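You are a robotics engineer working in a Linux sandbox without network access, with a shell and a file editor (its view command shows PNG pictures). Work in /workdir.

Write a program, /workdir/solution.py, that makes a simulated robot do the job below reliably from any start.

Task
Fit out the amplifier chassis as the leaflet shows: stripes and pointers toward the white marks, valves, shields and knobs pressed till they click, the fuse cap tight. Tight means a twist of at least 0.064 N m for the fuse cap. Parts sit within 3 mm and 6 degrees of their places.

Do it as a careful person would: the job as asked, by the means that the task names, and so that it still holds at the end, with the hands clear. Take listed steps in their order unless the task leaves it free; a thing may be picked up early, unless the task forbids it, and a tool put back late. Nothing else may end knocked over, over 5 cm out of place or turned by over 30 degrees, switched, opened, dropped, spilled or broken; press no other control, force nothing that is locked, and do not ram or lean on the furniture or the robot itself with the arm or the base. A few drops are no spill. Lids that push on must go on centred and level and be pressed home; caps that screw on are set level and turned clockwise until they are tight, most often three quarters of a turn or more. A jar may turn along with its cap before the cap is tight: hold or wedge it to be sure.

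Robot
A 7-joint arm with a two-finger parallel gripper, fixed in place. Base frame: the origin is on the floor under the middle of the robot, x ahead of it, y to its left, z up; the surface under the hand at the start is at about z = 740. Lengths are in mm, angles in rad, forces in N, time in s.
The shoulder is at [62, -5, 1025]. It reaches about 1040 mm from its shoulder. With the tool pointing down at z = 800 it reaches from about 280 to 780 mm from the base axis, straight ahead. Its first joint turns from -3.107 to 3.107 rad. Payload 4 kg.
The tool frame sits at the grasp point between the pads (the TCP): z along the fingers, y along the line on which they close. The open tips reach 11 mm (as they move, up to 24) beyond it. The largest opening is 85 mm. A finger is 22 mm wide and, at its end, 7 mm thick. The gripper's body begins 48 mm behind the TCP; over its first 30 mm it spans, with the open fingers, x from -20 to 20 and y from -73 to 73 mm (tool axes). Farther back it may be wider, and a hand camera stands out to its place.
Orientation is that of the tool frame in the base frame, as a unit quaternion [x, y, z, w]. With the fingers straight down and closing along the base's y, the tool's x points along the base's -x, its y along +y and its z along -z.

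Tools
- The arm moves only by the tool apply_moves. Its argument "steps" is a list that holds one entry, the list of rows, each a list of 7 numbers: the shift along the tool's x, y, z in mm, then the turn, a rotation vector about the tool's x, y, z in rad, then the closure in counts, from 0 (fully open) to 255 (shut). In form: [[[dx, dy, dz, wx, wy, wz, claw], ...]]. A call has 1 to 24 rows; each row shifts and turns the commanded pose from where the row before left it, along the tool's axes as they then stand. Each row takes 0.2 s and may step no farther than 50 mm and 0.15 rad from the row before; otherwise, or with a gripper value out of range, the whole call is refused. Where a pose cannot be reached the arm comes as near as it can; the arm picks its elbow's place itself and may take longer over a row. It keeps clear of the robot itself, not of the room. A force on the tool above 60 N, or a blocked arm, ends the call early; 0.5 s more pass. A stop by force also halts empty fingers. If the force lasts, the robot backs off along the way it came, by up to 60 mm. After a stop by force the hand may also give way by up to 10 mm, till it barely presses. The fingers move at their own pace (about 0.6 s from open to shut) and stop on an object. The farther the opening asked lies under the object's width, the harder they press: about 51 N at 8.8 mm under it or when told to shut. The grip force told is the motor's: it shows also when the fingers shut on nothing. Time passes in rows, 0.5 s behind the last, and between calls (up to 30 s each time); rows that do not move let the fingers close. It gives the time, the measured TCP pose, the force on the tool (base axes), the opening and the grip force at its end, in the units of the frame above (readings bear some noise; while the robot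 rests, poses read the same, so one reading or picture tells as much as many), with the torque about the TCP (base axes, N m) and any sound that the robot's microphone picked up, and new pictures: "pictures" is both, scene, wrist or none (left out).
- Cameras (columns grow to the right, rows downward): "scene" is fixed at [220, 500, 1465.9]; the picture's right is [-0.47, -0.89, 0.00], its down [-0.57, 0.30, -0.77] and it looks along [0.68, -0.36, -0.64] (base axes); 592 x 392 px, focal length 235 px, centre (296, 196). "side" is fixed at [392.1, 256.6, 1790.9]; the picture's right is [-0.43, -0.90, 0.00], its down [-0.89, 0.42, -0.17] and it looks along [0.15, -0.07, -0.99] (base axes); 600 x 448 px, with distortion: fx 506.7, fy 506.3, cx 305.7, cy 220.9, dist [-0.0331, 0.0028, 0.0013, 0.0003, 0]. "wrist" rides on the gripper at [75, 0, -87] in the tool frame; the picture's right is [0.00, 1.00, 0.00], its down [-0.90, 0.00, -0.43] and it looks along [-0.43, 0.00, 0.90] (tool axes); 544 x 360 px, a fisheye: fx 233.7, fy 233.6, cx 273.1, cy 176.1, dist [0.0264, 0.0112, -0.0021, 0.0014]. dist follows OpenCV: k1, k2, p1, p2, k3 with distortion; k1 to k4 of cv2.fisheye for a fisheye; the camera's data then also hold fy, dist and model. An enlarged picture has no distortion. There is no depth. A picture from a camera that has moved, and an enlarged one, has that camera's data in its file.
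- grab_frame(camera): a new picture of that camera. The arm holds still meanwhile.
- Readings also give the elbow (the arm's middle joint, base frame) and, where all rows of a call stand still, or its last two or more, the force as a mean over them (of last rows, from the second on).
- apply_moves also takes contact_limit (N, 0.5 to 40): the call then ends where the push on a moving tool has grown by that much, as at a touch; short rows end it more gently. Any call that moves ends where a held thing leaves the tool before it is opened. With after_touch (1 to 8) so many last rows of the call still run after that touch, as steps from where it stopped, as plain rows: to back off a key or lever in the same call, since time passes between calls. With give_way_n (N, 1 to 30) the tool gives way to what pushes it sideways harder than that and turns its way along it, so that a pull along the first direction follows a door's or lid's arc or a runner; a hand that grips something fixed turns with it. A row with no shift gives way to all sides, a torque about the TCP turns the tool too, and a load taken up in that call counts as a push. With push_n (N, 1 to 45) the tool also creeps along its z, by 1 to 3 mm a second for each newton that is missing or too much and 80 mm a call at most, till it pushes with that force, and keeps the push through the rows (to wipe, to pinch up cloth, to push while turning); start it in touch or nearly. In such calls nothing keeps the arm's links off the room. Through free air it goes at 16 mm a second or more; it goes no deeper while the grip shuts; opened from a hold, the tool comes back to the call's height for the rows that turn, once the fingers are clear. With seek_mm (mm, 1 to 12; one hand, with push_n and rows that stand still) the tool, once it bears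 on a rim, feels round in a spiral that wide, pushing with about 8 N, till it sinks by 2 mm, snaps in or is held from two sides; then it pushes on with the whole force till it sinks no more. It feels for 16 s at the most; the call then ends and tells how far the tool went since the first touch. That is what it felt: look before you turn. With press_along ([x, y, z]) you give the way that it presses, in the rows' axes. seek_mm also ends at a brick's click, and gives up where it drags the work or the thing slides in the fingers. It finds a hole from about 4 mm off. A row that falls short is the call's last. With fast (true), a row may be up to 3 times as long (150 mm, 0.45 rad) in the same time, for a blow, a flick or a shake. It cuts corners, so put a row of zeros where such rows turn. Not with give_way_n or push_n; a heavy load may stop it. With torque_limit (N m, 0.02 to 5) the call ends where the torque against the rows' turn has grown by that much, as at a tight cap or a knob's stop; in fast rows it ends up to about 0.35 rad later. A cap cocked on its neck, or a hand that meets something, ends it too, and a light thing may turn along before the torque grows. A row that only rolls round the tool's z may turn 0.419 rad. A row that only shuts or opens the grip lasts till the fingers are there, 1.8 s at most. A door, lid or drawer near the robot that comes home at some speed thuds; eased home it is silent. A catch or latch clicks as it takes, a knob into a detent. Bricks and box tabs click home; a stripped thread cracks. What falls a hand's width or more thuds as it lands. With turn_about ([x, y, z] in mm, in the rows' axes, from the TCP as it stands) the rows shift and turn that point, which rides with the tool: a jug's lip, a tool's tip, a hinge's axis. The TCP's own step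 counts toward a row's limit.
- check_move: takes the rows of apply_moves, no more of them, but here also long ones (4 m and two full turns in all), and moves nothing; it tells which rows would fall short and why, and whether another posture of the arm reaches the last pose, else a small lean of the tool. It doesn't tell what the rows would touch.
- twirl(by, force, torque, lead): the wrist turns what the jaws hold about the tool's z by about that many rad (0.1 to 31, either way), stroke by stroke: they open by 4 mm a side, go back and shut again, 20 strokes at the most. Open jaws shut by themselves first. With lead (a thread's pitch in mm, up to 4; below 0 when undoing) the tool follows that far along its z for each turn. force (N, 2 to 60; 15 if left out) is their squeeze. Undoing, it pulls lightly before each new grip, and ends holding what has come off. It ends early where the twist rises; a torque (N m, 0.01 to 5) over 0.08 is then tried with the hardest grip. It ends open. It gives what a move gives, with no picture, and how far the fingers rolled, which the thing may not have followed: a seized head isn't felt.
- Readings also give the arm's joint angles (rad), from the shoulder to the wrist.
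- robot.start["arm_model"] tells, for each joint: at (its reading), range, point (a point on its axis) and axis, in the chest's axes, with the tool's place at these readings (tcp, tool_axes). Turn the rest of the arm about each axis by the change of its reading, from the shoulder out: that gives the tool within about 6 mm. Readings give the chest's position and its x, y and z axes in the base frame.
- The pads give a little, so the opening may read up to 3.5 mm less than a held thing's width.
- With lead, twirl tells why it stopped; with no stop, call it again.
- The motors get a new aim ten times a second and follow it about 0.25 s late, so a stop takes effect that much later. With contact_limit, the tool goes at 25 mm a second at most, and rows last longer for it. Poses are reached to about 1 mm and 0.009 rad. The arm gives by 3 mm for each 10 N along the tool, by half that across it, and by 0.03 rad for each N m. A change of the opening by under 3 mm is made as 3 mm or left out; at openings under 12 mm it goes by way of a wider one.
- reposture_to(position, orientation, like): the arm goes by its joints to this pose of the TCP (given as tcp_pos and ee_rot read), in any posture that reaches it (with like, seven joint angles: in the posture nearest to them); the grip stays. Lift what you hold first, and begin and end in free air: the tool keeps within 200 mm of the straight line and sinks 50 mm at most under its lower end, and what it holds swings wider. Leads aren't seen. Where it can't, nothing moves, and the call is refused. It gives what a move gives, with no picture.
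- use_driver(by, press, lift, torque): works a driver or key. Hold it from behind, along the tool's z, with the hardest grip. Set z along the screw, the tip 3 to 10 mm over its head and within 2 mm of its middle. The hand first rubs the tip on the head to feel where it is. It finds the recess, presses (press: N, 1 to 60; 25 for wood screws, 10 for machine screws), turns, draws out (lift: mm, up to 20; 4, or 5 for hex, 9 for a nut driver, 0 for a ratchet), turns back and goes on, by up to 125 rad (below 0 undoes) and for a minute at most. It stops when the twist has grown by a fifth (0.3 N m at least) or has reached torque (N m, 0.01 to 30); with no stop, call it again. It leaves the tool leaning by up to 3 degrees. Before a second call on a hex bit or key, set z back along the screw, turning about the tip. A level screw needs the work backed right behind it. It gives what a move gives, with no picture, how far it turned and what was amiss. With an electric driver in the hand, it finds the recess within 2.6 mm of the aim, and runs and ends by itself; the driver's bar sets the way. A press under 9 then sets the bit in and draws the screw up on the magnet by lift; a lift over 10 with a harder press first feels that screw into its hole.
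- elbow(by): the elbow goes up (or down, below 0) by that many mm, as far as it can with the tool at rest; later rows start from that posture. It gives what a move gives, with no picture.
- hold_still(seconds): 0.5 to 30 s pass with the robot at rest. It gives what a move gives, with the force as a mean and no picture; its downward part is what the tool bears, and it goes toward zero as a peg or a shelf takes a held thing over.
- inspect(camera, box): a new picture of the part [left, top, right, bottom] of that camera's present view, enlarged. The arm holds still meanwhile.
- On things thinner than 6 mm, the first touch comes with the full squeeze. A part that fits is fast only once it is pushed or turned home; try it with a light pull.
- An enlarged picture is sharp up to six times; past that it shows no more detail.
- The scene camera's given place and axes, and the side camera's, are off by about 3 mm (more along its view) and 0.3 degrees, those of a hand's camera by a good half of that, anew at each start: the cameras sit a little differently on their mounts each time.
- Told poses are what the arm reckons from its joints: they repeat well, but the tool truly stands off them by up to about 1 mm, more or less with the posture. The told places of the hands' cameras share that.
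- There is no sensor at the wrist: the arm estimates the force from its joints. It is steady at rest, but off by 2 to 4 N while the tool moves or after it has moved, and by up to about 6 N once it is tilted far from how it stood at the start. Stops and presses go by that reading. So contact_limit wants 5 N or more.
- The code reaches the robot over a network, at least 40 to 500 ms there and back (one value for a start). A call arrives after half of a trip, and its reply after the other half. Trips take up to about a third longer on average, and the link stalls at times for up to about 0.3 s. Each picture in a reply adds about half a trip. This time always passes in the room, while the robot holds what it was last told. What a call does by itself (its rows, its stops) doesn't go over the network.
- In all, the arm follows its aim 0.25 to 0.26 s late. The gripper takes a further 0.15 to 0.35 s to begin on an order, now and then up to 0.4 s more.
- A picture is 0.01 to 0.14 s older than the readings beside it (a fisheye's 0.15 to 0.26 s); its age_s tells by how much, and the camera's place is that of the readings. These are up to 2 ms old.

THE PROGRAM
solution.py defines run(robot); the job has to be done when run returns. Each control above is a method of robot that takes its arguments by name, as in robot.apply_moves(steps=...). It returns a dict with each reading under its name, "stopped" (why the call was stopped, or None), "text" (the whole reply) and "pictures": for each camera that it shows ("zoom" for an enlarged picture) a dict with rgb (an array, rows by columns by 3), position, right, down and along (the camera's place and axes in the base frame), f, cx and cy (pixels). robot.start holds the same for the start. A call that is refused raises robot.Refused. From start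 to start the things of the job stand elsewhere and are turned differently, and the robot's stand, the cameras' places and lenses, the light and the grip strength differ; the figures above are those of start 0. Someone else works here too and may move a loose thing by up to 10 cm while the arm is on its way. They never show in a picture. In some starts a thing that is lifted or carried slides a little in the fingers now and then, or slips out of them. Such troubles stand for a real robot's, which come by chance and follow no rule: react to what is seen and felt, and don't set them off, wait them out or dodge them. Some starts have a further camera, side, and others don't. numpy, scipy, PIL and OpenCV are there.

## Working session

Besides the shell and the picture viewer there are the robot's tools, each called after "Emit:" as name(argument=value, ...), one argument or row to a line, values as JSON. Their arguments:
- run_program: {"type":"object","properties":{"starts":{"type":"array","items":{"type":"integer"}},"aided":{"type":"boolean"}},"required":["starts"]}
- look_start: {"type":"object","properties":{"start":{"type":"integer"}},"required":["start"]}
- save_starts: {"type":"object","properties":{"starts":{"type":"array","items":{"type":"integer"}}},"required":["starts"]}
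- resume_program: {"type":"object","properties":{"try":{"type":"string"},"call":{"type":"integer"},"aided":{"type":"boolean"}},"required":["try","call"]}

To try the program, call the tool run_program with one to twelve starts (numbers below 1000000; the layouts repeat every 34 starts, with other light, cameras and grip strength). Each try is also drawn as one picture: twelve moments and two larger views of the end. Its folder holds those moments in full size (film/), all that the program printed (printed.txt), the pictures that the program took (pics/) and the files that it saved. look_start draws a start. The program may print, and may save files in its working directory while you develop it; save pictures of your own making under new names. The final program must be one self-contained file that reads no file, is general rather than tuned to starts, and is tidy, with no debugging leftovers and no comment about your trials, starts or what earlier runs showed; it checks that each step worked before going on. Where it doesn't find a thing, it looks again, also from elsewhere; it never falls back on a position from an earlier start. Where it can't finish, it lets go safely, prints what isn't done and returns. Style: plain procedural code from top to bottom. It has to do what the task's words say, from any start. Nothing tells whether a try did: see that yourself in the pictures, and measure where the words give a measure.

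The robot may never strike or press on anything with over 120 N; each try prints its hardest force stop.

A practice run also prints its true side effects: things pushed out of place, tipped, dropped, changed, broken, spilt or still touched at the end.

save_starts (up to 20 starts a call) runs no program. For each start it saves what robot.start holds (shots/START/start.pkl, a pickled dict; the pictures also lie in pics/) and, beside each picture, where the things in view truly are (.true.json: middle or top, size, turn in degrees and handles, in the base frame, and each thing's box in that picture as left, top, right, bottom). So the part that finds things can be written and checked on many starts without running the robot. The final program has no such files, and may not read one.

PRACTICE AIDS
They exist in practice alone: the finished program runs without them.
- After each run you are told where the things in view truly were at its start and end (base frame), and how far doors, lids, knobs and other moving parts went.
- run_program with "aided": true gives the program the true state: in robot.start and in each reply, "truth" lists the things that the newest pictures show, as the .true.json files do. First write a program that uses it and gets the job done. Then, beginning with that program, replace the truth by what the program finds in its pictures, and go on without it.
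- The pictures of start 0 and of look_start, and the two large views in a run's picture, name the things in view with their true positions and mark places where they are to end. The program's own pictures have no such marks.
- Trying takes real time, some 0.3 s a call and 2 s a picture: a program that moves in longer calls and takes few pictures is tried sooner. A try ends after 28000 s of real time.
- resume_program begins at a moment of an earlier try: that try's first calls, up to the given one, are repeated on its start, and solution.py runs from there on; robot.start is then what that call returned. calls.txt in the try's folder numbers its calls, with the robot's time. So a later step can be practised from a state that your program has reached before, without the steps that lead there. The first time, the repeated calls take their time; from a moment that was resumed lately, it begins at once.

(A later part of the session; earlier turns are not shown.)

```bash
cd /workdir; cat src/a_head.py; cat src/d_moves.py
```

```text
"""Fits out the amplifier chassis: big valves, small valves, shields, fuse, fuse cap, knobs.

The things are found by fitting models of their edges and colours to pictures from the hand's camera. Each part is
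then grasped (and put down and grasped anew if it lies the wrong way), measured in the hand, and pressed into its
seat till it clicks. The cap is screwed on till it is tight. A step that fails is tried again after a new look.

Lengths are in mm, angles in rad, forces in N. A pose is a 4x4 matrix. A part's frame has its origin under its foot,
z along its axis, and its stripe or pointer toward -y, which is also where the chassis has its white marks.
"""
import cv2
import numpy as np
from scipy import ndimage, optimize
from scipy.spatial.transform import Rotation

X, Y, Z = np.eye(3)
DEG = np.pi / 180
state = {}  # all that is known of the robot and the things; see begin()


class Trouble(Exception):
    """A step didn't go as planned."""


# ---------------------------------------------------------------- poses

def unit(v):
    v = np.asarray(v, float)
    return v / np.maximum(np.linalg.norm(v, axis=-1, keepdims=True), 1e-9)


def turn(vector):
    return Rotation.from_rotvec(np.array(vector, float)).as_matrix()


def spin(angle, axis=Z):
    return turn(np.multiply.outer(angle, axis))


def pose(position=(0, 0, 0), axes=np.eye(3)):
    position, axes = np.asarray(position, float), np.asarray(axes, float)
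    T = np.zeros(np.broadcast_shapes(position.shape[:-1], axes.shape[:-2]) + (4, 4))
    T[..., :3, :3], T[..., :3, 3], T[..., 3, 3] = axes, position, 1
    return T


def inverse(T):
    R = np.swapaxes(T[..., :3, :3], -1, -2)
    return pose(-(R @ T[..., :3, 3:])[..., 0], R)


def carry(T, points):
    """The points of a frame in the frame above it."""
    points = np.asarray(points, float)
    if points.ndim == 1:
        return T[..., :3, :3] @ points + T[..., :3, 3]
    return points @ np.swapaxes(T[..., :3, :3], -1, -2) + T[..., None, :3, 3]


def shifted(T, shift):
    return pose(T[..., :3, 3] + shift, T[..., :3, :3])


def axes_from(y, z):
    z = unit(z)
    x = unit(np.cross(y, z))
    return np.stack(np.broadcast_arrays(x, np.cross(z, x), z), -1)


def angle_between(a, b):
    return np.arccos(np.clip(np.sum(unit(a) * unit(b), -1), -1, 1))


def heading(angle):
    angle = np.asarray(angle, float)
    return np.stack([np.cos(angle), np.sin(angle), 0 * angle], -1)


def wrap(angle):
    return (angle + np.pi) % (2 * np.pi) - np.pi


def grid(*ranges):
    return np.stack(np.meshgrid(*ranges, indexing='ij'), -1).reshape(-1, len(ranges)).astype(float)


# ---------------------------------------------------------------- moving

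def take_in(reply):
    """Keeps the readings of a reply."""
    state['reply'] = reply
    state['heard'] += str(reply.get('heard', ''))
    state['tool'] = pose(reply['tcp_pos'], Rotation.from_quat(reply['ee_rot']).as_matrix()) @ pose(state['hand_fix'])
    return reply


def counts(width):
    """The closure that gives this opening."""
    return float(np.interp(-width, [-85.1, -64.0, -41.7, -21.6, 0], [0, 65, 130, 190, 255]))


def send(rows, **options):
    rows = [[float(v) for v in row] + [round(counts(state['opening']))] for row in rows]
    return take_in(state['robot'].apply_moves(steps=[rows], **options))


def move(target, step=30.0, swing=0.12, **options):
    """Goes along a straight line, in rows of the given length."""
    start = state['tool']
    way = target[:3, 3] - start[:3, 3]
    twist = Rotation.from_matrix(start[:3, :3].T @ target[:3, :3]).as_rotvec()
    n = max(1, int(np.ceil(max(np.linalg.norm(way) / step, np.linalg.norm(twist) / swing))))
    rows = [[*(start[:3, :3] @ turn(twist * i / n)).T @ way / n, *twist / n] for i in range(n)]
    for first in range(0, n, 24):
        reply = send(rows[first:first + 24], **options)
        if reply['stopped']:
            break
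    return reply


def set_fingers(width):
    state['opening'] = width
    return send([[0] * 6])


def joints_now():
    return np.array(state['reply']['joint angles'])


def joints_like(tools, joints):
    """The joint angles, and their slack, for tool poses near a posture."""
    return arm_joints(tools.reshape(-1, 4, 4), joints[2], np.sign(joints[5]))


def check_hold():
    """Makes sure that the held part, if any, is still between the fingers."""
    part = state['held']
    if part is not None and state['reply']['gripper_width'] < 0.75 * state['hold width'] - 2:
        state['held'] = None
        lose(part, state['tool'][:3, 3])
        raise Trouble('the %s slipped out of the fingers' % part['kind'])


def canopy():
    """The space in which parts might stand unnoticed."""
    solids = [block(-2000, 2000, -2000, 2000, 0, state['table'] + state['headroom'])]
    if state['rack']['pose'] is not None and any(part['pose'] is None for part in state['parts'] if part['kind'] in VALVES):
        solids += [(state['rack']['pose'] @ T, half, is_round) for T, half, is_round in [block(-55, 55, -90, 90, 0, 115)]]
    return solids


def raised_joints(joints, rise):
    """The posture with the wrist that much higher, and drawn in where the arm is too short for it."""
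    tool, _, wrist = arm_shape(joints)
    reach = wrist[0] + rise * Z - state['shoulder']
    longest = max(715, np.linalg.norm(wrist[0] - state['shoulder']))
    flat = np.hypot(reach[0], reach[1])
    pull = min(0, np.sqrt(max(longest ** 2 - reach[2] ** 2, 0)) - flat)
    raised = joints.copy()
    tool = shifted(tool, rise * Z + pull * unit(reach * (1, 1, 0)))
    options = [arm_joints(tool, joints[2], flip)[0][0] for flip in (1, -1)]
    option = min(options, key=lambda q: abs(q - joints).sum())
    raised[:4] = option[:4]
    if abs(option - joints).max() < 1.2:
        raised = option
    return np.clip(raised, 0.03 - JOINT_LIMIT, JOINT_LIMIT - 0.03)


def plan_way(goal):
    """Postures that lead to the goal through free air, or None."""
    spheres, start = load_spheres(state['reply']['gripper_width']), joints_now()

    def is_free(route, solids, least):
        path = np.vstack([a + np.linspace(0, 1, int(abs(b - a).max() / 0.025) + 2)[:, None] * (b - a) for a, b in zip(route, route[1:])])
        tools = arm_shape(path)[0]
        gaps = np.minimum(clearance(tools, *spheres, solids, worst=-np.inf), arm_clearance(path, solids))
        need = [gaps[end] - 2 + 0.25 * np.linalg.norm((tools - tools[end])[:, :2, 3], axis=1) for end in (0, -1)]
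        return (gaps >= np.minimum(np.minimum(*need), least)).all()

    routes = [[start, goal]]
    for rise in (50, 110, 190, 300, 420):
        up, over = raised_joints(start, rise), raised_joints(goal, rise)
        routes += [[start, up, goal], [start, over, goal], [start, up, over, goal]]
    return next((route for route in routes if is_free(route, canopy(), 5) and is_free(route, scene_solids(), 22)), None)


def swing_to(joints, target):
    """Goes by the joints to a posture, in legs so short that the tool goes almost straight. Tells whether it got there."""
    start = joints_now()
    path = arm_shape(np.linspace(start, joints, 21))[0][:, :3, 3]
    stray = np.linalg.norm(path - np.linspace(path[0], path[-1], 21), axis=1).max()
    if stray < 130 and path[:, 2].min() > path[[0, -1], 2].min() - 30 and abs(joints - start).max() < 3:
        try:
            take_in(state['robot'].reposture_to(position=target[:3, 3].tolist(), like=joints.tolist(),
                                                orientation=Rotation.from_matrix(target[:3, :3]).as_quat().tolist()))
            check_hold()
            return not state['reply']['stopped'] and abs(joints_now() - joints).max() < 0.5
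        except state['robot'].Refused:
            if abs(joints - start).max() < 0.4:
                return False
    middle = (start + joints) / 2
    return swing_to(middle, arm_shape(middle)[0][0]) and swing_to(joints, target)


def travel(target, joints):
    """Takes the tool through free air to a pose, in the given posture. Tells whether it got there."""
    route = plan_way(joints)
    if route is None or not all(swing_to(stop, arm_shape(stop)[0][0]) for stop in route[1:-1]):
        return False
    return swing_to(joints, target) and np.linalg.norm(state['tool'][:3, 3] - target[:3, 3]) < 6


def travel_to_any(tools, merit):
    """Goes to the best of these tool poses that can be reached, well clear of everything. Tells whether there was one."""
    solids, spheres = scene_solids() + canopy(), load_spheres(state['reply']['gripper_width'])
    joints, ease = best_joints(tools, solids, 0, joints_now())
    order = np.argsort(-merit - ease)[:np.isfinite(ease).sum()]
    for some in np.array_split(order, len(order) // 300 + 1):
        for i in some[clearance(tools[some], *spheres, solids, 16.0) > 15][:30:5]:
            if travel(tools[i], joints[i]):
                return True
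    return False


def clear_above(tool, joints, least):
    """The nearest pose above the tool's at which the hand is well clear, or the highest that the arm reaches; and its posture."""
    tools = shifted(tool, np.arange(0, least + 130, 10)[:, None] * Z)
    postures, slack = joints_like(tools, joints)
    count = max(np.cumprod((slack > min(0.02, slack[0] - 0.01)) & (abs(postures - postures[0]).max(1) < 1.2)).sum(), 1)
    gaps = clearance(tools[:count], *load_spheres(state['opening'] or state['hold width']), scene_solids())
    clear = np.flatnonzero((gaps > 24) & (10 * np.arange(count) >= least))
    i = clear[0] if len(clear) else count - 1
    return tools[i], postures[i]


def go_near(tool, back, rise):
    """Goes through free air to a place that far back along the fingers from a tool pose, and at least that far above it."""
    near = tool @ pose(-back * Z)
    for _ in range(3):
        joints, ease = best_joints(tool[None], scene_solids(), 30, joints_now())
        if np.isfinite(ease[0]) and travel(*clear_above(near, joints[0], rise)):
            return
        travel_to_any(pose(state['shoulder'] + 480 * heading(joints[0, 0]) + 30 * Z, ROLLS @ spin(np.pi, X)), np.zeros(len(ROLLS)))
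    raise Trouble('no free way for the arm')


def withdraw(back, rise):
    """Backs away along the fingers, then goes up till the hand is well clear."""
    if back:
        move(state['tool'] @ pose(-back * Z), step=12)
    move(clear_above(state['tool'], joints_now(), rise)[0], step=15)
    check_hold()


def press(floor, entered, light, full):
    """Pushes straight down, harder and harder, till something clicks or the tool is at the floor; then eases off.

    The light force isn't exceeded by much above the height at which a part has entered its seat, nor the full force below it.
    """
    start, aim, force = state['tool'], np.zeros(6), 12
    for _ in range(20):
        before, borne, astray = state['tool'][2, 3], state['reply']['ft_force'][2], np.linalg.norm((state['tool'] - start)[:2, 3])
        if 'snap' in state['heard'] or before < floor or borne > (full if before < entered else light) or astray > 3.5 or force > 85:
            force = 0
        step = np.r_[0, 0, before - start[2, 3], 0, 0, 0] - give_of(joints_now(), force * Z) - aim
        aim += step
        if send([(step.reshape(2, 3) @ start[:3, :3]).ravel() / 3] * 3)['stopped'] or not force:
            break
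        note('lean', force, state['tool'][:3, 3] - start[:3, 3], state['reply']['ft_force'], state['heard'])
        force += 8 * (state['tool'][2, 3] > before - 1.5)
    return 'snap' in state['heard']


def settle(target):
    """Goes to a pose as exactly as the arm can, ready to stop at a touch."""
    for _ in range(3):
        if np.linalg.norm(state['tool'][:3, 3] - target[:3, 3]) < 0.35 or move(target, step=5, contact_limit=9)['stopped']:
            break
    check_hold()
```

```bash
cd /workdir; cat src/g_find.py
```

```text
# ---------------------------------------------------------------- finding things

# the merit from which a part is likely there in wide views, and surely there in close views
LIKELY = dict(cap=0.2, knob=0.17, rectifier=0.2, power=0.17, shield=0.2, preamp=0.1, fuse=0.13)
SURE = dict(cap=0.28, knob=0.28, rectifier=0.17, power=0.16, shield=0.27, preamp=0.16, fuse=0.28)
# the radius and height of the round opening that tells a part's ends apart
MOUTHS = dict(shield=(5.75, 65), cap=(6.5, 0))
BEARINGS = heading(np.arange(144) * 2.5 * DEG)


def tint_map(views, points, tint):
    """For each point, how much it looks like that tint in the views that show it."""
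    alike, count = 0, 0.3
    for view in views:
        pixels, shown = in_view(view, carry(inverse(view['camera']), points))
        alike, count = alike + shown * likeness(view, pixels, list(TINTS).index(tint)), count + shown
    return alike / count


def edge_map(views, points):
    """For each point, how many edges run near it in the views that show it."""
    busy, count = 0, 0.3
    for view in views:
        if 'busy' not in view:
            view['busy'] = cv2.GaussianBlur(np.linalg.norm(lines_of(view, 2)[0], axis=2) ** 2, (0, 0), 10)
        pixels, shown = in_view(view, carry(inverse(view['camera']), points))
        busy, count = busy + shown * np.minimum(sample(view['busy'], pixels), 0.1) * 10, count + shown
    return busy / count


def plot(centre, reach, pitch, z):
    """A square of points around the centre, and its shape."""
    steps = np.arange(-reach, reach + 1, pitch)
    return grid(centre[0] + steps, centre[1] + steps, [z]), (len(steps), len(steps))


def find_fixture(kind, views, centre, reach):
    """The likeliest pose of the chassis, rack, board or leaflet around the centre, and its merit."""
    level, pitch = {'chassis': (DECK, 14), 'rack': (20, 10), 'board': (8, 10), 'leaflet': (43, 12)}[kind]
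    points, shape = plot(centre, reach, pitch, state['table'] + level)
    heat = ndimage.uniform_filter(tint_map(views, points, MAIN_TINT[kind]).reshape(shape), 3 if kind == 'leaflet' else 9).ravel()
    spot = carry(SHEET, [134, 49, 0]) if kind == 'leaflet' else (kind != 'chassis') * level * Z
    seeds = pose(points[np.argsort(-heat)[:500], None], spin(np.arange(0, 360, 8) * DEG)).reshape(-1, 4, 4) @ pose(-spot)
    alike = [sum(colour_response(view, kind, some)[0].mean(1) for view in views) for some in np.array_split(seeds, 15)]
    seeds = seeds[np.argsort(-np.concatenate(alike))[:4000]]
    best = sift(kind, seeds, views, 7.0, 1.5, 60, freedom_of((10, 10, 1), (0, 0, 0.1)))[:1]
    return best[0], merit_of(kind, best, views, 1.5)[0]


def map_table(views):
    """Notes the table top's outline, and the cloth on it as a thing to keep off."""
    points, shape = plot(state['chassis']['pose'][:3, 3], 800, 10, state['table'])
    bare = ndimage.binary_opening(tint_map(views, points, 'table').reshape(shape) > 0.4, iterations=2)
    labels = ndimage.label(bare | (ground_under(points) > state['table'] + 1).reshape(shape))[0].ravel()
    state['outline'] = cv2.convexHull(points[labels == labels[len(labels) // 2], :2].astype(np.float32))[:, 0]
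    state['bare'] = points[bare.ravel() & (inside_table(points) > 60)]
    cloth = ndimage.binary_opening(tint_map(views, points + 20 * Z, 'teal').reshape(shape) > 0.4)
    labels, count = ndimage.label(cloth & (ground_under(points) < state['table'] + 1).reshape(shape))
    for label in range(1, count + 1):
        if np.sum(labels == label) > 60:
            middle, size, angle = cv2.minAreaRect(points[labels.ravel() == label, :2].astype(np.float32))
            state['cloths'].append(dict(kind='cloth', pose=pose([*middle, state['table']], spin(angle * DEG)),
                                        solids=[block(-size[0] / 2, size[0] / 2, -size[1] / 2, size[1] / 2, 0, 33)]))
    state['things'] += state['cloths']


def inside_table(points):
    """How far the points are from the table's edge."""
    corners = state['outline']
    sides = unit(np.roll(corners, -1, 0) - corners)
    offsets = points[..., None, :2] - corners
    return (sides[:, 0] * offsets[..., 1] - sides[:, 1] * offsets[..., 0]).min(-1)


def ground_under(points):
    """The height of what lies under these points."""
    fixed = [solid for name in ('chassis', 'rack', 'board') for solid in solids_of(state[name])]
    above = points * (1, 1, 0) + 2000 * Z
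    return np.maximum(2000 - first_hit(above, np.broadcast_to(-Z, above.shape), fixed), state['table'])


def plausible(part, poses):
    """Near 1 for poses in which the part stands in a hole or on a seat, or rests on something without sinking into it."""
    kind, points = part['kind'], skin(part['kind'])
    gaps = clearance(poses, points, np.zeros(len(points)), scene_solids(part), worst=-20)
    gaps[(kind == 'fuse') & (abs(poses[:, 2, 2]) > 0.5)] = 20
    for place in holders(kind):
        foot = (inverse(place) @ poses)[:, :3, 3]
        gaps[(np.hypot(foot[:, 0], foot[:, 1]) < 5) & (foot[:, 2] > -4) & (foot[:, 2] < 12) & (poses[:, 2, 2] > 0.9)] = 0
    on_its_head = (kind in VALVES) & (poses[:, 2, 2] < -0.45)
    return (1 - 0.3 * on_its_head) / (1 + (np.maximum(abs(gaps) - 2.5, 0) / 4) ** 2)


def homes(kind):
    """The holes in which a part of this kind can stand. The rack looks much the same either way round, so all of its holes count."""
    if kind == 'fuse':
        return [state['board']['pose'] @ pose([*FUSE_BLOCK, 8])]
    return [state['rack']['pose'] @ pose([*at, 13 if kind == 'preamp' else 9]) for at in BIG_HOLES + SMALL_HOLES if kind in VALVES]


def holders(kind):
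    """All the places in which a part of this kind can stand in something."""
    return homes(kind) + [seat_pose(seat) for seat in state['seats'] if seat['kind'] == kind]


def is_taken(kind, place):
    middle = carry(place, middle_of(kind))
    return any(distance(middle, solid) < 2 for part in located() for solid in solids_of(part))


def located():
    return [part for part in state['parts'] if part['pose'] is not None and part is not state['held']]


def centre_of(part):
    return carry(part['pose'], middle_of(part['kind']))


def search(part, views, centre, reach, count):
    """The likeliest poses of parts of this one's kind around the centre, with their merit, the best first."""
    kind, found = part['kind'], []
    small = kind in ('cap', 'knob', 'fuse')
    for home in holders(kind) if kind == 'fuse' else homes(kind):
        fitted = refine(kind, home[None], views, [1.5, 1, 1, 0.7], freedom_of(1.5, 0.03))
        found.append(((6 if kind == 'fuse' else 1.5) * merit_of(kind, fitted, views, 0.7)[0], fitted[0]))
    axes = bearings(kind, 36 * DEG) if kind in ('cap', 'knob') else np.r_[axes_from(Z, heading(np.arange(24) * 15 * DEG)), [np.eye(3)]]
    seeds = resting_seeds(kind, views, centre, reach, axes, SOLIDS[kind][kind in VALVES][1][0])
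    if kind == 'shield':
        seeds = np.r_[seeds, resting_seeds(kind, views, centre, reach, spin(np.array([0, np.pi]), X), LENGTH[kind])]
    blur = 1.8 if small else 2.5
    merit, middles = merit_of(kind, seeds, views, blur, 3), carry(seeds, middle_of(kind))
    for _ in range(count):
        if not np.any(merit > 0):
            break
        gap = np.linalg.norm(middles - middles[np.argmax(merit)], axis=1)
        near = np.flatnonzero(gap < 30)
        near = seeds[near[np.argsort(-merit[near])[:400]]]
        merit[gap < 22] = 0
        best = sift(kind, near, views, blur, 0.7, 40, freedom_of((4, 4, 0.7), (0.05, 0.05, 0.2)))
        if not small:
            best = np.r_[best, sift(kind, leaning(kind, near[:30]), views, blur, 0.7, 40, freedom_of(3, 0.15))]
        worth = merit_of(kind, best, views, 0.7) * plausible(part, best)
        found.append((worth.max(), best[np.argmax(worth)]))
    return sorted(found, key=lambda entry: -entry[0])


def resting_seeds(kind, views, centre, reach, axes, level):
    """Poses with these axes that rest on the ground wherever the views show the part's tint that high above it."""
    points, shape = plot(centre, reach, 4 if LENGTH[kind] < 40 else 5, 0)
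    ground = ground_under(points)
    points[:, 2] = ground + level
    heat = np.maximum(tint_map(views, points, MAIN_TINT[kind]), 0.5 * (kind == 'fuse'))
    heat = ndimage.uniform_filter(heat.reshape(shape), 2 if kind == 'fuse' else 3).ravel() * edge_map(views, points)
    heat *= (inside_table(points) > 10) & (ground < state['table'] + DECK + 25)
    for solid in scene_solids(state['chassis'], state['rack'], state['board'], *state['cloths'])[1:]:
        heat[distance(points, solid) < 2] = 0
    hottest = np.argsort(-heat)[:min({'cap': 500, 'knob': 200}.get(kind, 2500), np.sum(heat > 0.08))]
    anchor = 21 * Z if kind in STRIPED else middle_of(kind)
    rest = -((skin(kind) - anchor) @ axes[:, 2].T).min(0)
    return pose((points[hottest] - level * Z)[:, None] + rest[:, None] * Z, axes).reshape(-1, 4, 4) @ pose(-anchor)


def leaning(kind, poses):
    """The poses with either end propped up by various amounts."""
    propped = []
    for end, angle in grid((0, LENGTH[kind]), np.array([12, 25, 40]) * DEG):
        pivots, hinges = carry(poses, end * Z), unit(np.cross(poses[:, :3, 2], Z) + 1e-3 * X)
        propped.append(pose(pivots, turn((-angle if end else angle) * hinges)) @ pose(-pivots) @ poses)
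    return np.concatenate(propped)


def lose(part, near):
    """Forgets where the part is, so that it is looked for, first near that point."""
    part.update(pose=None, hint=np.r_[near[:2], state['table']], hunts=0, marked=False, seat=None)


def close_fit(part, views):
    """The pose near the part's rough one that suits the close views best, and its merit."""
    kind, rough = part['kind'], part['pose']
    middle, freedom = middle_of(kind), freedom_of(4, 0.2)
    seeds = pose(carry(rough, middle) + grid(*[(-2, 2)] * 3)[:, None], bearings(kind, (30 if kind == 'knob' else 15) * DEG))
    best = sift(kind, seeds.reshape(-1, 4, 4) @ pose(-middle), views, 2.0, 0.4, 100, freedom)[:2]
    shifts = pose(np.linspace(-0.25, 0.25, 11)[:, None] * LENGTH[kind] * Z)
    for place in (best[0], rough):
        for way in (place, end_for_end(kind, place)):
            best = np.r_[best, sift(kind, way @ shifts, views, 1.3, 0.4, 11, freedom)[:2]]
    merit = merit_of(kind, best, views, 0.4) * (0.4 + 0.6 * plausible(part, best))
    if kind == 'fuse':
        upright = np.array([place @ pose(z * Z) for place in holders(kind) for z in (-3, -1)])
        upright = refine(kind, upright, views, [1, 0.7, 0.5, 0.4], freedom_of((0.7, 0.7, 1.2), 0.015))
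        best, merit = np.r_[best, upright], np.r_[merit, 1.4 * merit_of(kind, upright, views, 0.5)]
    return best[np.argmax(merit)], merit.max()


def close_views(part, count):
    place = part['pose']
    return look_round(carry(place, skin(part['kind'])[::3]), 220, LENGTH[part['kind']] + 50, count, 38 * DEG,
                      scene_solids(part)[1:], 1.5 * abs(WAYS[:, :2] @ place[:2, 2]))


def examine(part, doubt=1.0):
    """Measures the part's pose from close by. Tells whether it is there; with less doubt, less of it has to show."""
    kind, views, expected = part['kind'], [], centre_of(part)
    for _ in range(3):
        rough = centre_of(part)
        views = views[-2:] + close_views(part, 3)
        if len(views) < 2:
            break
        cover(views, scene_solids(part)[1:])
        part['pose'], merit = close_fit(part, views)
        note('examine', kind, merit, part['pose'], views)
        if merit > doubt * SURE[kind] and np.linalg.norm(centre_of(part) - rough) < 14:
            part['marked'] = kind in STRIPED and stands(part) and read_stripe(part, views)
            if kind in MOUTHS:
                read_ends(part, views)
            if kind == 'fuse' and abs(part['pose'][2, 2]) < 0.1:
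                lay_flat(part)
            return True
        if merit < 0.7 * doubt * SURE[kind]:
            break
    lose(part, expected)
    return False


def lay_flat(part):
    """Sets the pose of a lying fuse exactly onto what it lies on."""
    centre = centre_of(part)
    centre[2] += np.clip(ground_under(centre[None])[0] + 3.15 - centre[2], -2.5, 2.5)
    part['pose'] = pose(centre, axes_from(Z, part['pose'][:3, 2] * (1, 1, 0))) @ pose(-middle_of('fuse'))


def end_for_end(kind, place):
    return place @ pose(LENGTH[kind] * Z, spin(np.pi, Y))


def mouth_sign(view, kind, place):
    """How plainly the view shows the round opening that marks one end of a shield or cap, and how well it sees that end."""
    radius, z = MOUTHS[kind]
    places = place @ pose(grid(*[(-0.5, 0, 0.5)] * 2, np.arange(-1.2, 1.3, 0.4)))
    response, shown, *_ = edge_response(view, kind, places, 0.3, [0], edges=ring(radius, z))
    facing = unit(carry(inverse(place), view['camera'][:3, 3]) - z * Z)[2] * (1 if z else -1)
    return (response[0] * shown).sum(1).max() / max(shown.sum(1).max(), 1), facing * (shown.mean() > 0.6)


def read_ends(part, views):
    """Makes sure which way round a shield or cap lies, by the opening at one of its ends."""
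    kind, others = part['kind'], scene_solids(part)[1:]
    ways = [part['pose'], end_for_end(kind, part['pose'])]
    for looks in range(4):
        signs, facing = np.array([[mouth_sign(view, kind, way) for view in views] for way in ways]).transpose(2, 0, 1)
        lead = ((signs - 0.52) * np.clip(facing - 0.15, 0, 0.5)).sum(1) @ (1, -1)
        note('ends', lead, signs.ravel(), facing.ravel())
        if abs(lead) > 0.14 or looks == 3:
            break
        ends = [carry(way, ring(*MOUTHS[kind])[::4, :3]) for way in ways]
        wishes = [outlooks(end, others, views, 48 * DEG) + 5 * WAYS @ unit(end.mean(0) - centre_of(part)) for end in ends]
        view = look(centre_of(part), 220, LENGTH[kind] + 50, np.max(wishes, 0))
        if view is not None:
            cover([view], others)
            views.append(view)
    if lead < 0:
        part['pose'] = refine(kind, ways[1][None], views, [0.7, 0.5, 0.4], freedom_of(1, 0.02))[0]


def stripe_signs(view, place):
    """For each bearing round a big valve's base, how much the view shows a crisp light stripe there."""
    points = carry(place, 16.1 * BEARINGS + np.arange(14, 30, 1.5)[:, None, None] * Z)
    pixels, shown = in_view(view, carry(inverse(view['camera']), points))
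    facing = BEARINGS @ unit(carry(inverse(place), view['camera'][:3, 3]) * (1, 1, 0)) * (shown.mean(0) > 0.45)
    light = np.sum(np.log(sample(view['rgb'], pixels)[..., 2] + 10) * shown, 0) / np.maximum(shown.sum(0), 1)
    signs = []
    for side in (1, -1):
        inner, rim, outer, beyond = (np.roll(light, side * steps) for steps in (2, 4, 5, 7))
        signs.append(2 * inner - rim - outer - abs(light - inner) - abs(outer - beyond))
    return np.maximum(np.minimum(*signs), 0) * (facing > 0.35), facing


def turn_to_stripe(signs):
    """The turn about a valve's axis that points its frame's -y to the bearing with the strongest signs."""
    way = (signs * (BEARINGS @ BEARINGS[np.argmax(signs)] > 0.99)) @ BEARINGS
    return pose(axes=spin(np.arctan2(way[0], -way[1])))


def read_stripe(part, views):
    """Turns a standing big valve's pose to where its stripe is, or else to its unseen side. Tells whether the stripe was seen."""
    others, tried = scene_solids(part)[1:], np.zeros(len(BEARINGS), bool)
    for looks in range(5):
        signs, facing = np.array([stripe_signs(view, part['pose']) for view in views]).transpose(1, 0, 2)
        total = (signs ** 2 * np.maximum(facing, 0) ** 2).sum(0)
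        peak = np.argmax(total)
        note('stripe', signs[:, peak], facing[:, peak])
        plain = (signs[:, peak] > 0.85) & (facing[:, peak] > (0.55 if tried[peak] else 0.75))
        if plain.any() or np.sum(signs[:, peak] > 0.8) > 1:
            part['pose'] = part['pose'] @ turn_to_stripe(total)
            return True
        if signs[:, peak].max() < 0.6 or tried[peak]:
            seen = ndimage.uniform_filter1d(np.maximum(facing.max(0), 0), 15, mode='wrap') + tried
            peak = np.argmin(seen)
            if seen[peak] > 0.8 or looks == 4:
                break
        tried |= BEARINGS @ BEARINGS[peak] > 0.7
        spots = carry(part['pose'], 17 * BEARINGS[peak] + np.arange(14, 31, 4)[:, None] * Z)
        wish = outlooks(spots, others, views, 48 * DEG) + 5 * WAYS @ (part['pose'][:3, :3] @ BEARINGS[peak])
        view = look(centre_of(part), 220, LENGTH[part['kind']] + 50, wish)
        if view is not None:
            cover([view], others)
            views.append(view)
    part['pose'] = part['pose'] @ turn_to_stripe(np.exp(-5 * facing.max(0)))
    return False


def still_there(thing, views, least):
    """The thing's pose, drawn onto the views, if they show it about where it was; else None."""
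    kind, place = thing['kind'], thing['pose'][None]
    if not views:
        return None
    cover(views, scene_solids(thing)[1:])
    fitted = refine(kind, place, views, [1.5, 1, 0.7, 0.5, 0.5], freedom_of(1.2, 0.015))
    moved = np.linalg.norm(carry(fitted[0], skin(kind)) - carry(place[0], skin(kind)), axis=1).max()
    merit = merit_of(kind, fitted, views, 0.7)[0]
    note('still there', kind, merit, moved, fitted[0], views)
    return fitted[0] if merit > least and moved < 3.5 else None


def drawn_onto(fixture, views):
    return refine(fixture['kind'], fixture['pose'][None], views, [4, 3, 2, 1.4, 1, 0.7, 0.7], freedom_of((4, 4, 0.1), (0, 0, 0.03)))


def relocate(fixture):
    """Finds a fixture anew that seems to have been shifted."""
    kind, place = fixture['kind'], fixture['pose']
    views = look_round(carry(place, grid((-90, 90), (-60, 60), [22])), 450, 560, 4, 22 * DEG, [])
    cover(views, [])
    if len(views) > 1:
        poses = np.r_[drawn_onto(fixture, views), [find_fixture(kind, views, place[:3, 3], 200)[0]]]
        merit = merit_of(kind, poses, views, 1.5) * (1.2, 1)
        note('relocate', kind, merit, inverse(place) @ poses[np.argmax(merit)], poses[np.argmax(merit)], views)
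        if merit.max() > 0.15:
            fixture['pose'] = shifted(poses[np.argmax(merit)], (place - poses[np.argmax(merit)])[2, 3] * Z)
    if kind == 'chassis':
        seated = [part for part in located() if part['seat'] is not None]
        views = look_round(carry(fixture['pose'], grid((-90, 90), (-40, 40), [10])), 330, 300, 4, 22 * DEG, [])
        cover(views, [])
        if views:
            fixture['pose'] = drawn_onto(fixture, views)[0]
        for part in seated:
            part['pose'] = seat_pose(part['seat'])


def refit(fixture, views):
    """Follows a fixture that may have been shifted, if the views show enough of it."""
    cover(views, scene_solids(fixture)[1:])
    if agreement(fixture['kind'], fixture['pose'][None], views, 1.0)[2][0] > 0.8:
        fitted = drawn_onto(fixture, views)
        merit = merit_of(fixture['kind'], fitted, views, 1.0)[0]
        note('refit', fixture['kind'], merit, inverse(fixture['pose']) @ fitted[0])
        if merit > 0.2:
            fixture['pose'] = fitted[0]
        else:
            relocate(fixture)


def sweep(centre, reach, kinds):
    """Looks over an area: checks what is known to be there, and finds missing parts of these kinds."""
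    spots = plot(centre, 0.6 * reach, 0.3 * reach, state['table'] + 10)[0]
    spots[:, 2] = ground_under(spots) + 10
    views = look_round(spots, 160 + 1.2 * reach, 2 * reach + 30, 4, 27 * DEG, scene_solids()[1:])
    if len(views) < 2:
        return
    for name in ('rack', 'board'):
        refit(state[name], views)
    note('sweep', 'chassis', np.round(centre), reach, state['chassis']['pose'], views)
    for part in located():
        if part['seat'] is None and np.linalg.norm((centre_of(part) - centre)[:2]) < reach:
            if still_there(part, views, 0.6 * LIKELY[part['kind']]) is None:
                lose(part, centre_of(part))
    for kind in kinds:
        missing = [part for part in state['parts'] if part['kind'] == kind and part['pose'] is None]
        if not missing:
            continue
        cover(views, scene_solids()[1:])
        least = LIKELY[kind] * (1 if missing[0]['hunts'] < 2 else 0.7)
        for merit, place in search(missing[0], views, centre, 1.3 * reach, len(missing) + 3):
            if missing and merit > 0.6 * LIKELY[kind] and not is_taken(kind, place): note('candidate', kind, merit, carry(place, middle_of(kind)))
            if missing and merit > least and not is_taken(kind, place):
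                part, before = missing[0], dict(missing[0])
                part['pose'] = place
                if examine(part):
                    missing.pop(0)
                else:
                    part.update(before)


def hunt(part):
    """Looks for a missing part at the next place: where it was, then farther and farther off."""
    tiles = plot(part['hint'], 880, 220, state['table'])[0]
    tiles = tiles[(inside_table(tiles) > -30) & (np.linalg.norm((tiles - state['shoulder'])[:, :2], axis=1) < 1000)]
    places = [(part['hint'], reach) for reach in ((55, 120) if part['kind'] == 'fuse' and part['moves'] else (120, 220))]
    places += [(tile, 150) for tile in tiles[np.argsort(np.linalg.norm(tiles - part['hint'], axis=1))]]
    part['hunts'] += 1
    if part['hunts'] > len(places):
        return False
    sweep(*places[part['hunts'] - 1], list(SURE) if part['hunts'] < 3 else [part['kind']])
    return True


def survey():
    """Finds the fixtures and the table, calibrates the hand's camera on the chassis, and finds the parts."""
    scene = state['robot'].start['pictures']['scene']
    views = [dict(make_view(scene, 85), tool=pose(-1000 * Z))]
    state['grey'] = table_grey(views)
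    cover(views, [])
    chassis, merit = find_fixture('chassis', views, 600 * X, 600)
    if merit < 0.15:  # the fixed camera doesn't show it, so the hand's camera looks all over the space ahead of the robot
        chassis = pose([600, 0, state['table'] + DECK], spin(-np.pi / 2))
    move(shifted(state['tool'], max(state['table'] + 340 - state['tool'][2, 3], 0) * Z))
    views = []
    for targets in ([(0, 170), (-280, 0), (280, 0), (0, -140)], [(-200, 200), (200, 200), (-380, -150), (380, -150), (0, 0)]):
        for target in targets:
            point = carry(chassis, [*target, -DECK])
            view = look(point, 500, 700, -3 * angle_between(WAYS, Z - 0.4 * chassis[:3, 1] * (target[1] > 0)))
            views += [view] * (view is not None)
        if views and find_fixtures(views, chassis[:3, 3]):
            break
    else:
        raise Trouble('the chassis, rack, board and leaflet were not all found')
    map_table(views)
    state['headroom'] = 70
    calibrate_on_chassis()
    for name, offset, reach, kinds in (('rack', 40, 135, VALVES), ('board', 0, 190, ('cap', 'knob', 'shield', 'fuse'))):
        centre = carry(state[name]['pose'], [0, 0, 0])
        centre += offset * unit((state['chassis']['pose'][:3, 3] - centre) * (1, 1, 0))
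        for part in state['parts']:
            if part['kind'] in kinds:
                lose(part, centre)
        if ONLY and not set(kinds) & set(ONLY): continue
        sweep(centre, reach, kinds)


def find_fixtures(views, centre):
    """Finds the chassis, leaflet, rack and board in the views. Tells whether all were there."""
    state['grey'] = table_grey(views)
    for name in FIXTURES:
        state[name]['pose'] = None
    for name, reach in zip(FIXTURES, (400, 520, 480, 480)):
        cover(views, scene_solids()[1:])
        place, merit = find_fixture(name, views, centre, reach)
        note('fixture', name, merit, place)
        if merit < 0.13:
            return False
        state[name]['pose'] = shifted(place, (state['table'] + DECK * (name == 'chassis') - place[2, 3]) * Z)
    cover(views, scene_solids()[1:])
    return True


def calibrate_on_chassis():
    """Looks at the chassis from near and far with the hand rolled all round, and at the fingers; and calibrates by that."""
    chassis, sightings, fingers = state['chassis'], [], []
    for k in range(16):
        far, size, x, lean = ((240, 210, -80, -0.4), (470, 260, 60, 0), (240, 210, 20, 0.4), (470, 260, -60, 0))[k % 4]
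        wish = -4 * angle_between(WAYS, chassis['pose'][:3, :3] @ (lean, -abs(lean), 1))
        view = look(carry(chassis['pose'], x * X), far, size, wish, k * 45 * DEG)
        if view is not None:
            cover([view], [])
            sightings += chassis_sightings(chassis['pose'], [view])
            if k % 3 == 0:
                fingers += [snap(carry(state['tool'], [0, y, -5]), 52) for y in (-46, 46)]
        if len(sightings) >= 8:
            break
    if len(sightings) < 3 or not fingers:
        raise Trouble('the chassis cannot be seen well')
    fingers = finger_sighting(fingers)
    pickle.dump((chassis['pose'], sightings, fingers, state['eye']), open('cal.pkl', 'wb')) if ONLY != 0 else 0
    calibrate(chassis, sightings, *fingers)
    rise = chassis['pose'][2, 3] - DECK - state['table']
    note('calibrated', k + 1, chassis['pose'], state['eye_fix'][:3, 3], Rotation.from_matrix(state['eye_fix'][:3, :3]).as_rotvec() / DEG, state['hand_fix'])
    state['table'] += rise
    state['bare'][:, 2] += rise
    for thing in state['things']:
        if thing is not chassis and thing['pose'] is not None:
            thing['pose'] = shifted(thing['pose'], rise * Z)
```

```bash
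cd /workdir; cat src/b_shapes.py
```

```text
# ---------------------------------------------------------------- what the things look like

def block(x0, x1, y0, y1, z0, z1):
    low, high = np.array([x0, y0, z0], float), np.array([x1, y1, z1], float)
    return pose((low + high) / 2), (high - low) / 2, False


def drum(radius, z0, z1, x=0, y=0):
    return pose([x, y, (z0 + z1) / 2]), np.array([radius, radius, (z1 - z0) / 2]), True


FIXTURES = ('chassis', 'leaflet', 'rack', 'board')
VALVES = ('rectifier', 'power', 'preamp')
STRIPED = ('rectifier', 'power')
KEYED = STRIPED + ('knob',)
ROUND = VALVES + ('shield', 'fuse', 'cap')
LENGTH = dict(rectifier=103, power=88, preamp=61, shield=65, fuse=32, cap=18, knob=20)

# the table's rough height, and the height of the chassis's deck above it
TABLE, DECK = 740.0, 47.0
# places on the chassis, the rack and the board, each in its own frame
BIG_SOCKETS = [(-63, 42), (-2, 42), (61, 42)]
SMALL_SOCKETS = [(-136, -35), (-80, -35), (-24, -35)]
SHAFTS = [(36, -35), (90, -35)]
HOLDER = (143, -35)
BIG_HOLES = [(33, 68), (33, 0), (-33, 68)]
SMALL_HOLES = [(-33, 0), (33, -68), (-33, -68)]
FUSE_BLOCK = (-33, -80)
# the leaflet's page, as it leans
SHEET = pose(axes=spin(60.5 * DEG, X))

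SOLIDS = {
    'rectifier': [drum(10.5, 0, 10), drum(16, 10, 33), drum(17, 33, 50), drum(19.5, 50, 80), drum(14, 80, 103)],
    'power': [drum(10.5, 0, 10), drum(16, 10, 32), drum(14.5, 32, 88)],
    'preamp': [drum(6.5, 0, 7), drum(10.5, 7, 53), drum(6, 53, 61)],
    'shield': [drum(13.5, 0, 65)],
    'fuse': [drum(3.15, 0, 32)],
    'cap': [drum(9.5, 0, 18)],
    'knob': [drum(10.5, 0, 3.1), drum(7.8, 3, 12.5), block(-4.7, 4.7, -3.8, 11.9, 12.5, 20), block(-2.2, 2.2, -11, -3, 3, 20)]
            + [(pose([1.8 * side, -10.6, 11.5], spin(-17.5 * side * DEG)), np.array([0.7, 7, 8.4]), False) for side in (1, -1)],
    'chassis': [block(-170, 170, -85, 85, -DECK, 0), block(-167, -107, 10, 74, 0, 52), block(107, 167, 10, 74, 0, 52)]
               + [drum(17, 0, 12, *at) for at in BIG_SOCKETS] + [drum(11.8, 0, 8, *at) for at in SMALL_SOCKETS]
               + [drum(3, 0, 14, *at) for at in SHAFTS] + [drum(9, 0, 14, *HOLDER), drum(6, 14, 20, *HOLDER)],
    'rack': [block(-67.5, 67.5, -105, 105, 0, 8), block(-60, 60, -95, 95, 0, 20)],
    'board': [block(-67.5, 67.5, -115, 115, 0, 8), block(-45.5, -20.5, -92.5, -67.5, 8, 18)],
    'leaflet': [(SHEET @ pose([0, 156, -6]), np.array([214, 158, 10]), False), block(-214, 214, 75, 200, 0, 130),
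                block(-214, 214, 140, 200, 0, 250), block(-800, 800, 185, 290, 0, 230)],
}


def solids_of(thing):
    shapes = thing.get('solids') or SOLIDS[thing['kind']]
    return [(thing['pose'] @ T, half, is_round) for T, half, is_round in shapes]


def scene_solids(*left_out):
    """The table and everything known to be on it."""
    solids = [block(-2000, 2000, -2000, 2000, 0, state['table'])]
    for thing in state['things']:
        if thing['pose'] is not None and not any(thing is other for other in left_out + (state['held'],)):
            solids += solids_of(thing)
    return solids


def distance(points, solid):
    """Signed distance of points from a box or a cylinder."""
    T, half, is_round = solid
    x, y, z = np.moveaxis(abs((points - T[:3, 3]) @ T[:3, :3]), -1, 0)
    if is_round:
        x, z = np.hypot(x, y) - half[0], z - half[2]
        return np.hypot(np.maximum(x, 0), np.maximum(z, 0)) + np.minimum(np.maximum(x, z), 0)
    x, y, z = x - half[0], y - half[1], z - half[2]
    outside = np.sqrt(np.maximum(x, 0) ** 2 + np.maximum(y, 0) ** 2 + np.maximum(z, 0) ** 2)
    return outside + np.minimum(np.maximum(np.maximum(x, y), z), 0)


def first_hit(origins, rays, solids, shrink=0.0):
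    """How far the rays go till they enter a solid."""
    nearest = np.full(rays.shape[:-1], np.inf)
    for T, half, is_round in solids:
        o, d, half = (origins - T[:3, 3]) @ T[:3, :3], rays @ T[:3, :3] + 1e-9, half - shrink
        enter, leave = (-np.sign(d) * half - o) / d, (np.sign(d) * half - o) / d
        if is_round:
            a, b = d[..., 0] ** 2 + d[..., 1] ** 2, o[..., 0] * d[..., 0] + o[..., 1] * d[..., 1]
            root = np.sqrt(np.maximum(b * b - a * (o[..., 0] ** 2 + o[..., 1] ** 2 - half[0] ** 2), 0))
            enter[..., 0] = enter[..., 1] = (-b - root) / a
            leave[..., 0] = leave[..., 1] = (-b + root) / a
        enter, leave = np.maximum(enter.max(-1), 0), leave.min(-1)
        nearest = np.where(leave > enter, np.minimum(nearest, enter), nearest)
    return nearest


def clearance(frames, centres, radii, solids, enough=30.0, worst=-3.0):
    """For each frame, the least gap between spheres that ride on it and the solids."""
    gaps = np.full(len(frames), enough)
    if not len(frames):
        return gaps
    cells = np.unique(np.round(centres / 45), axis=0, return_inverse=True)[1].ravel()
    for cell in range(cells.max() + 1):
        own, size = centres[cells == cell], radii[cells == cell]
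        middle = own.mean(0)
        extent = (np.linalg.norm(own - middle, axis=1) + size).max()
        middles = carry(frames, middle)
        for solid in solids:
            near = np.flatnonzero((distance(middles, solid) - extent < gaps) & (gaps > worst))
            if len(near):
                gaps[near] = np.minimum(gaps[near], (distance(carry(frames[near], own), solid) - size).min(1))
    return gaps


def skin(kind):
    """Points on the surface of a part."""
    points = []
    for T, half, is_round in SOLIDS[kind]:
        levels = np.linspace(-1, 1, int(half[2] / 4) + 2)
        if is_round:
            ring = grid(np.arange(16) * np.pi / 8, levels)
            points.append(carry(T, (heading(ring[:, 0]) + ring[:, 1:] * Z) * half))
        else:
            points.append(carry(T, grid((-1, 1), (-1, 1), levels) * half))
    return np.vstack(points)
```

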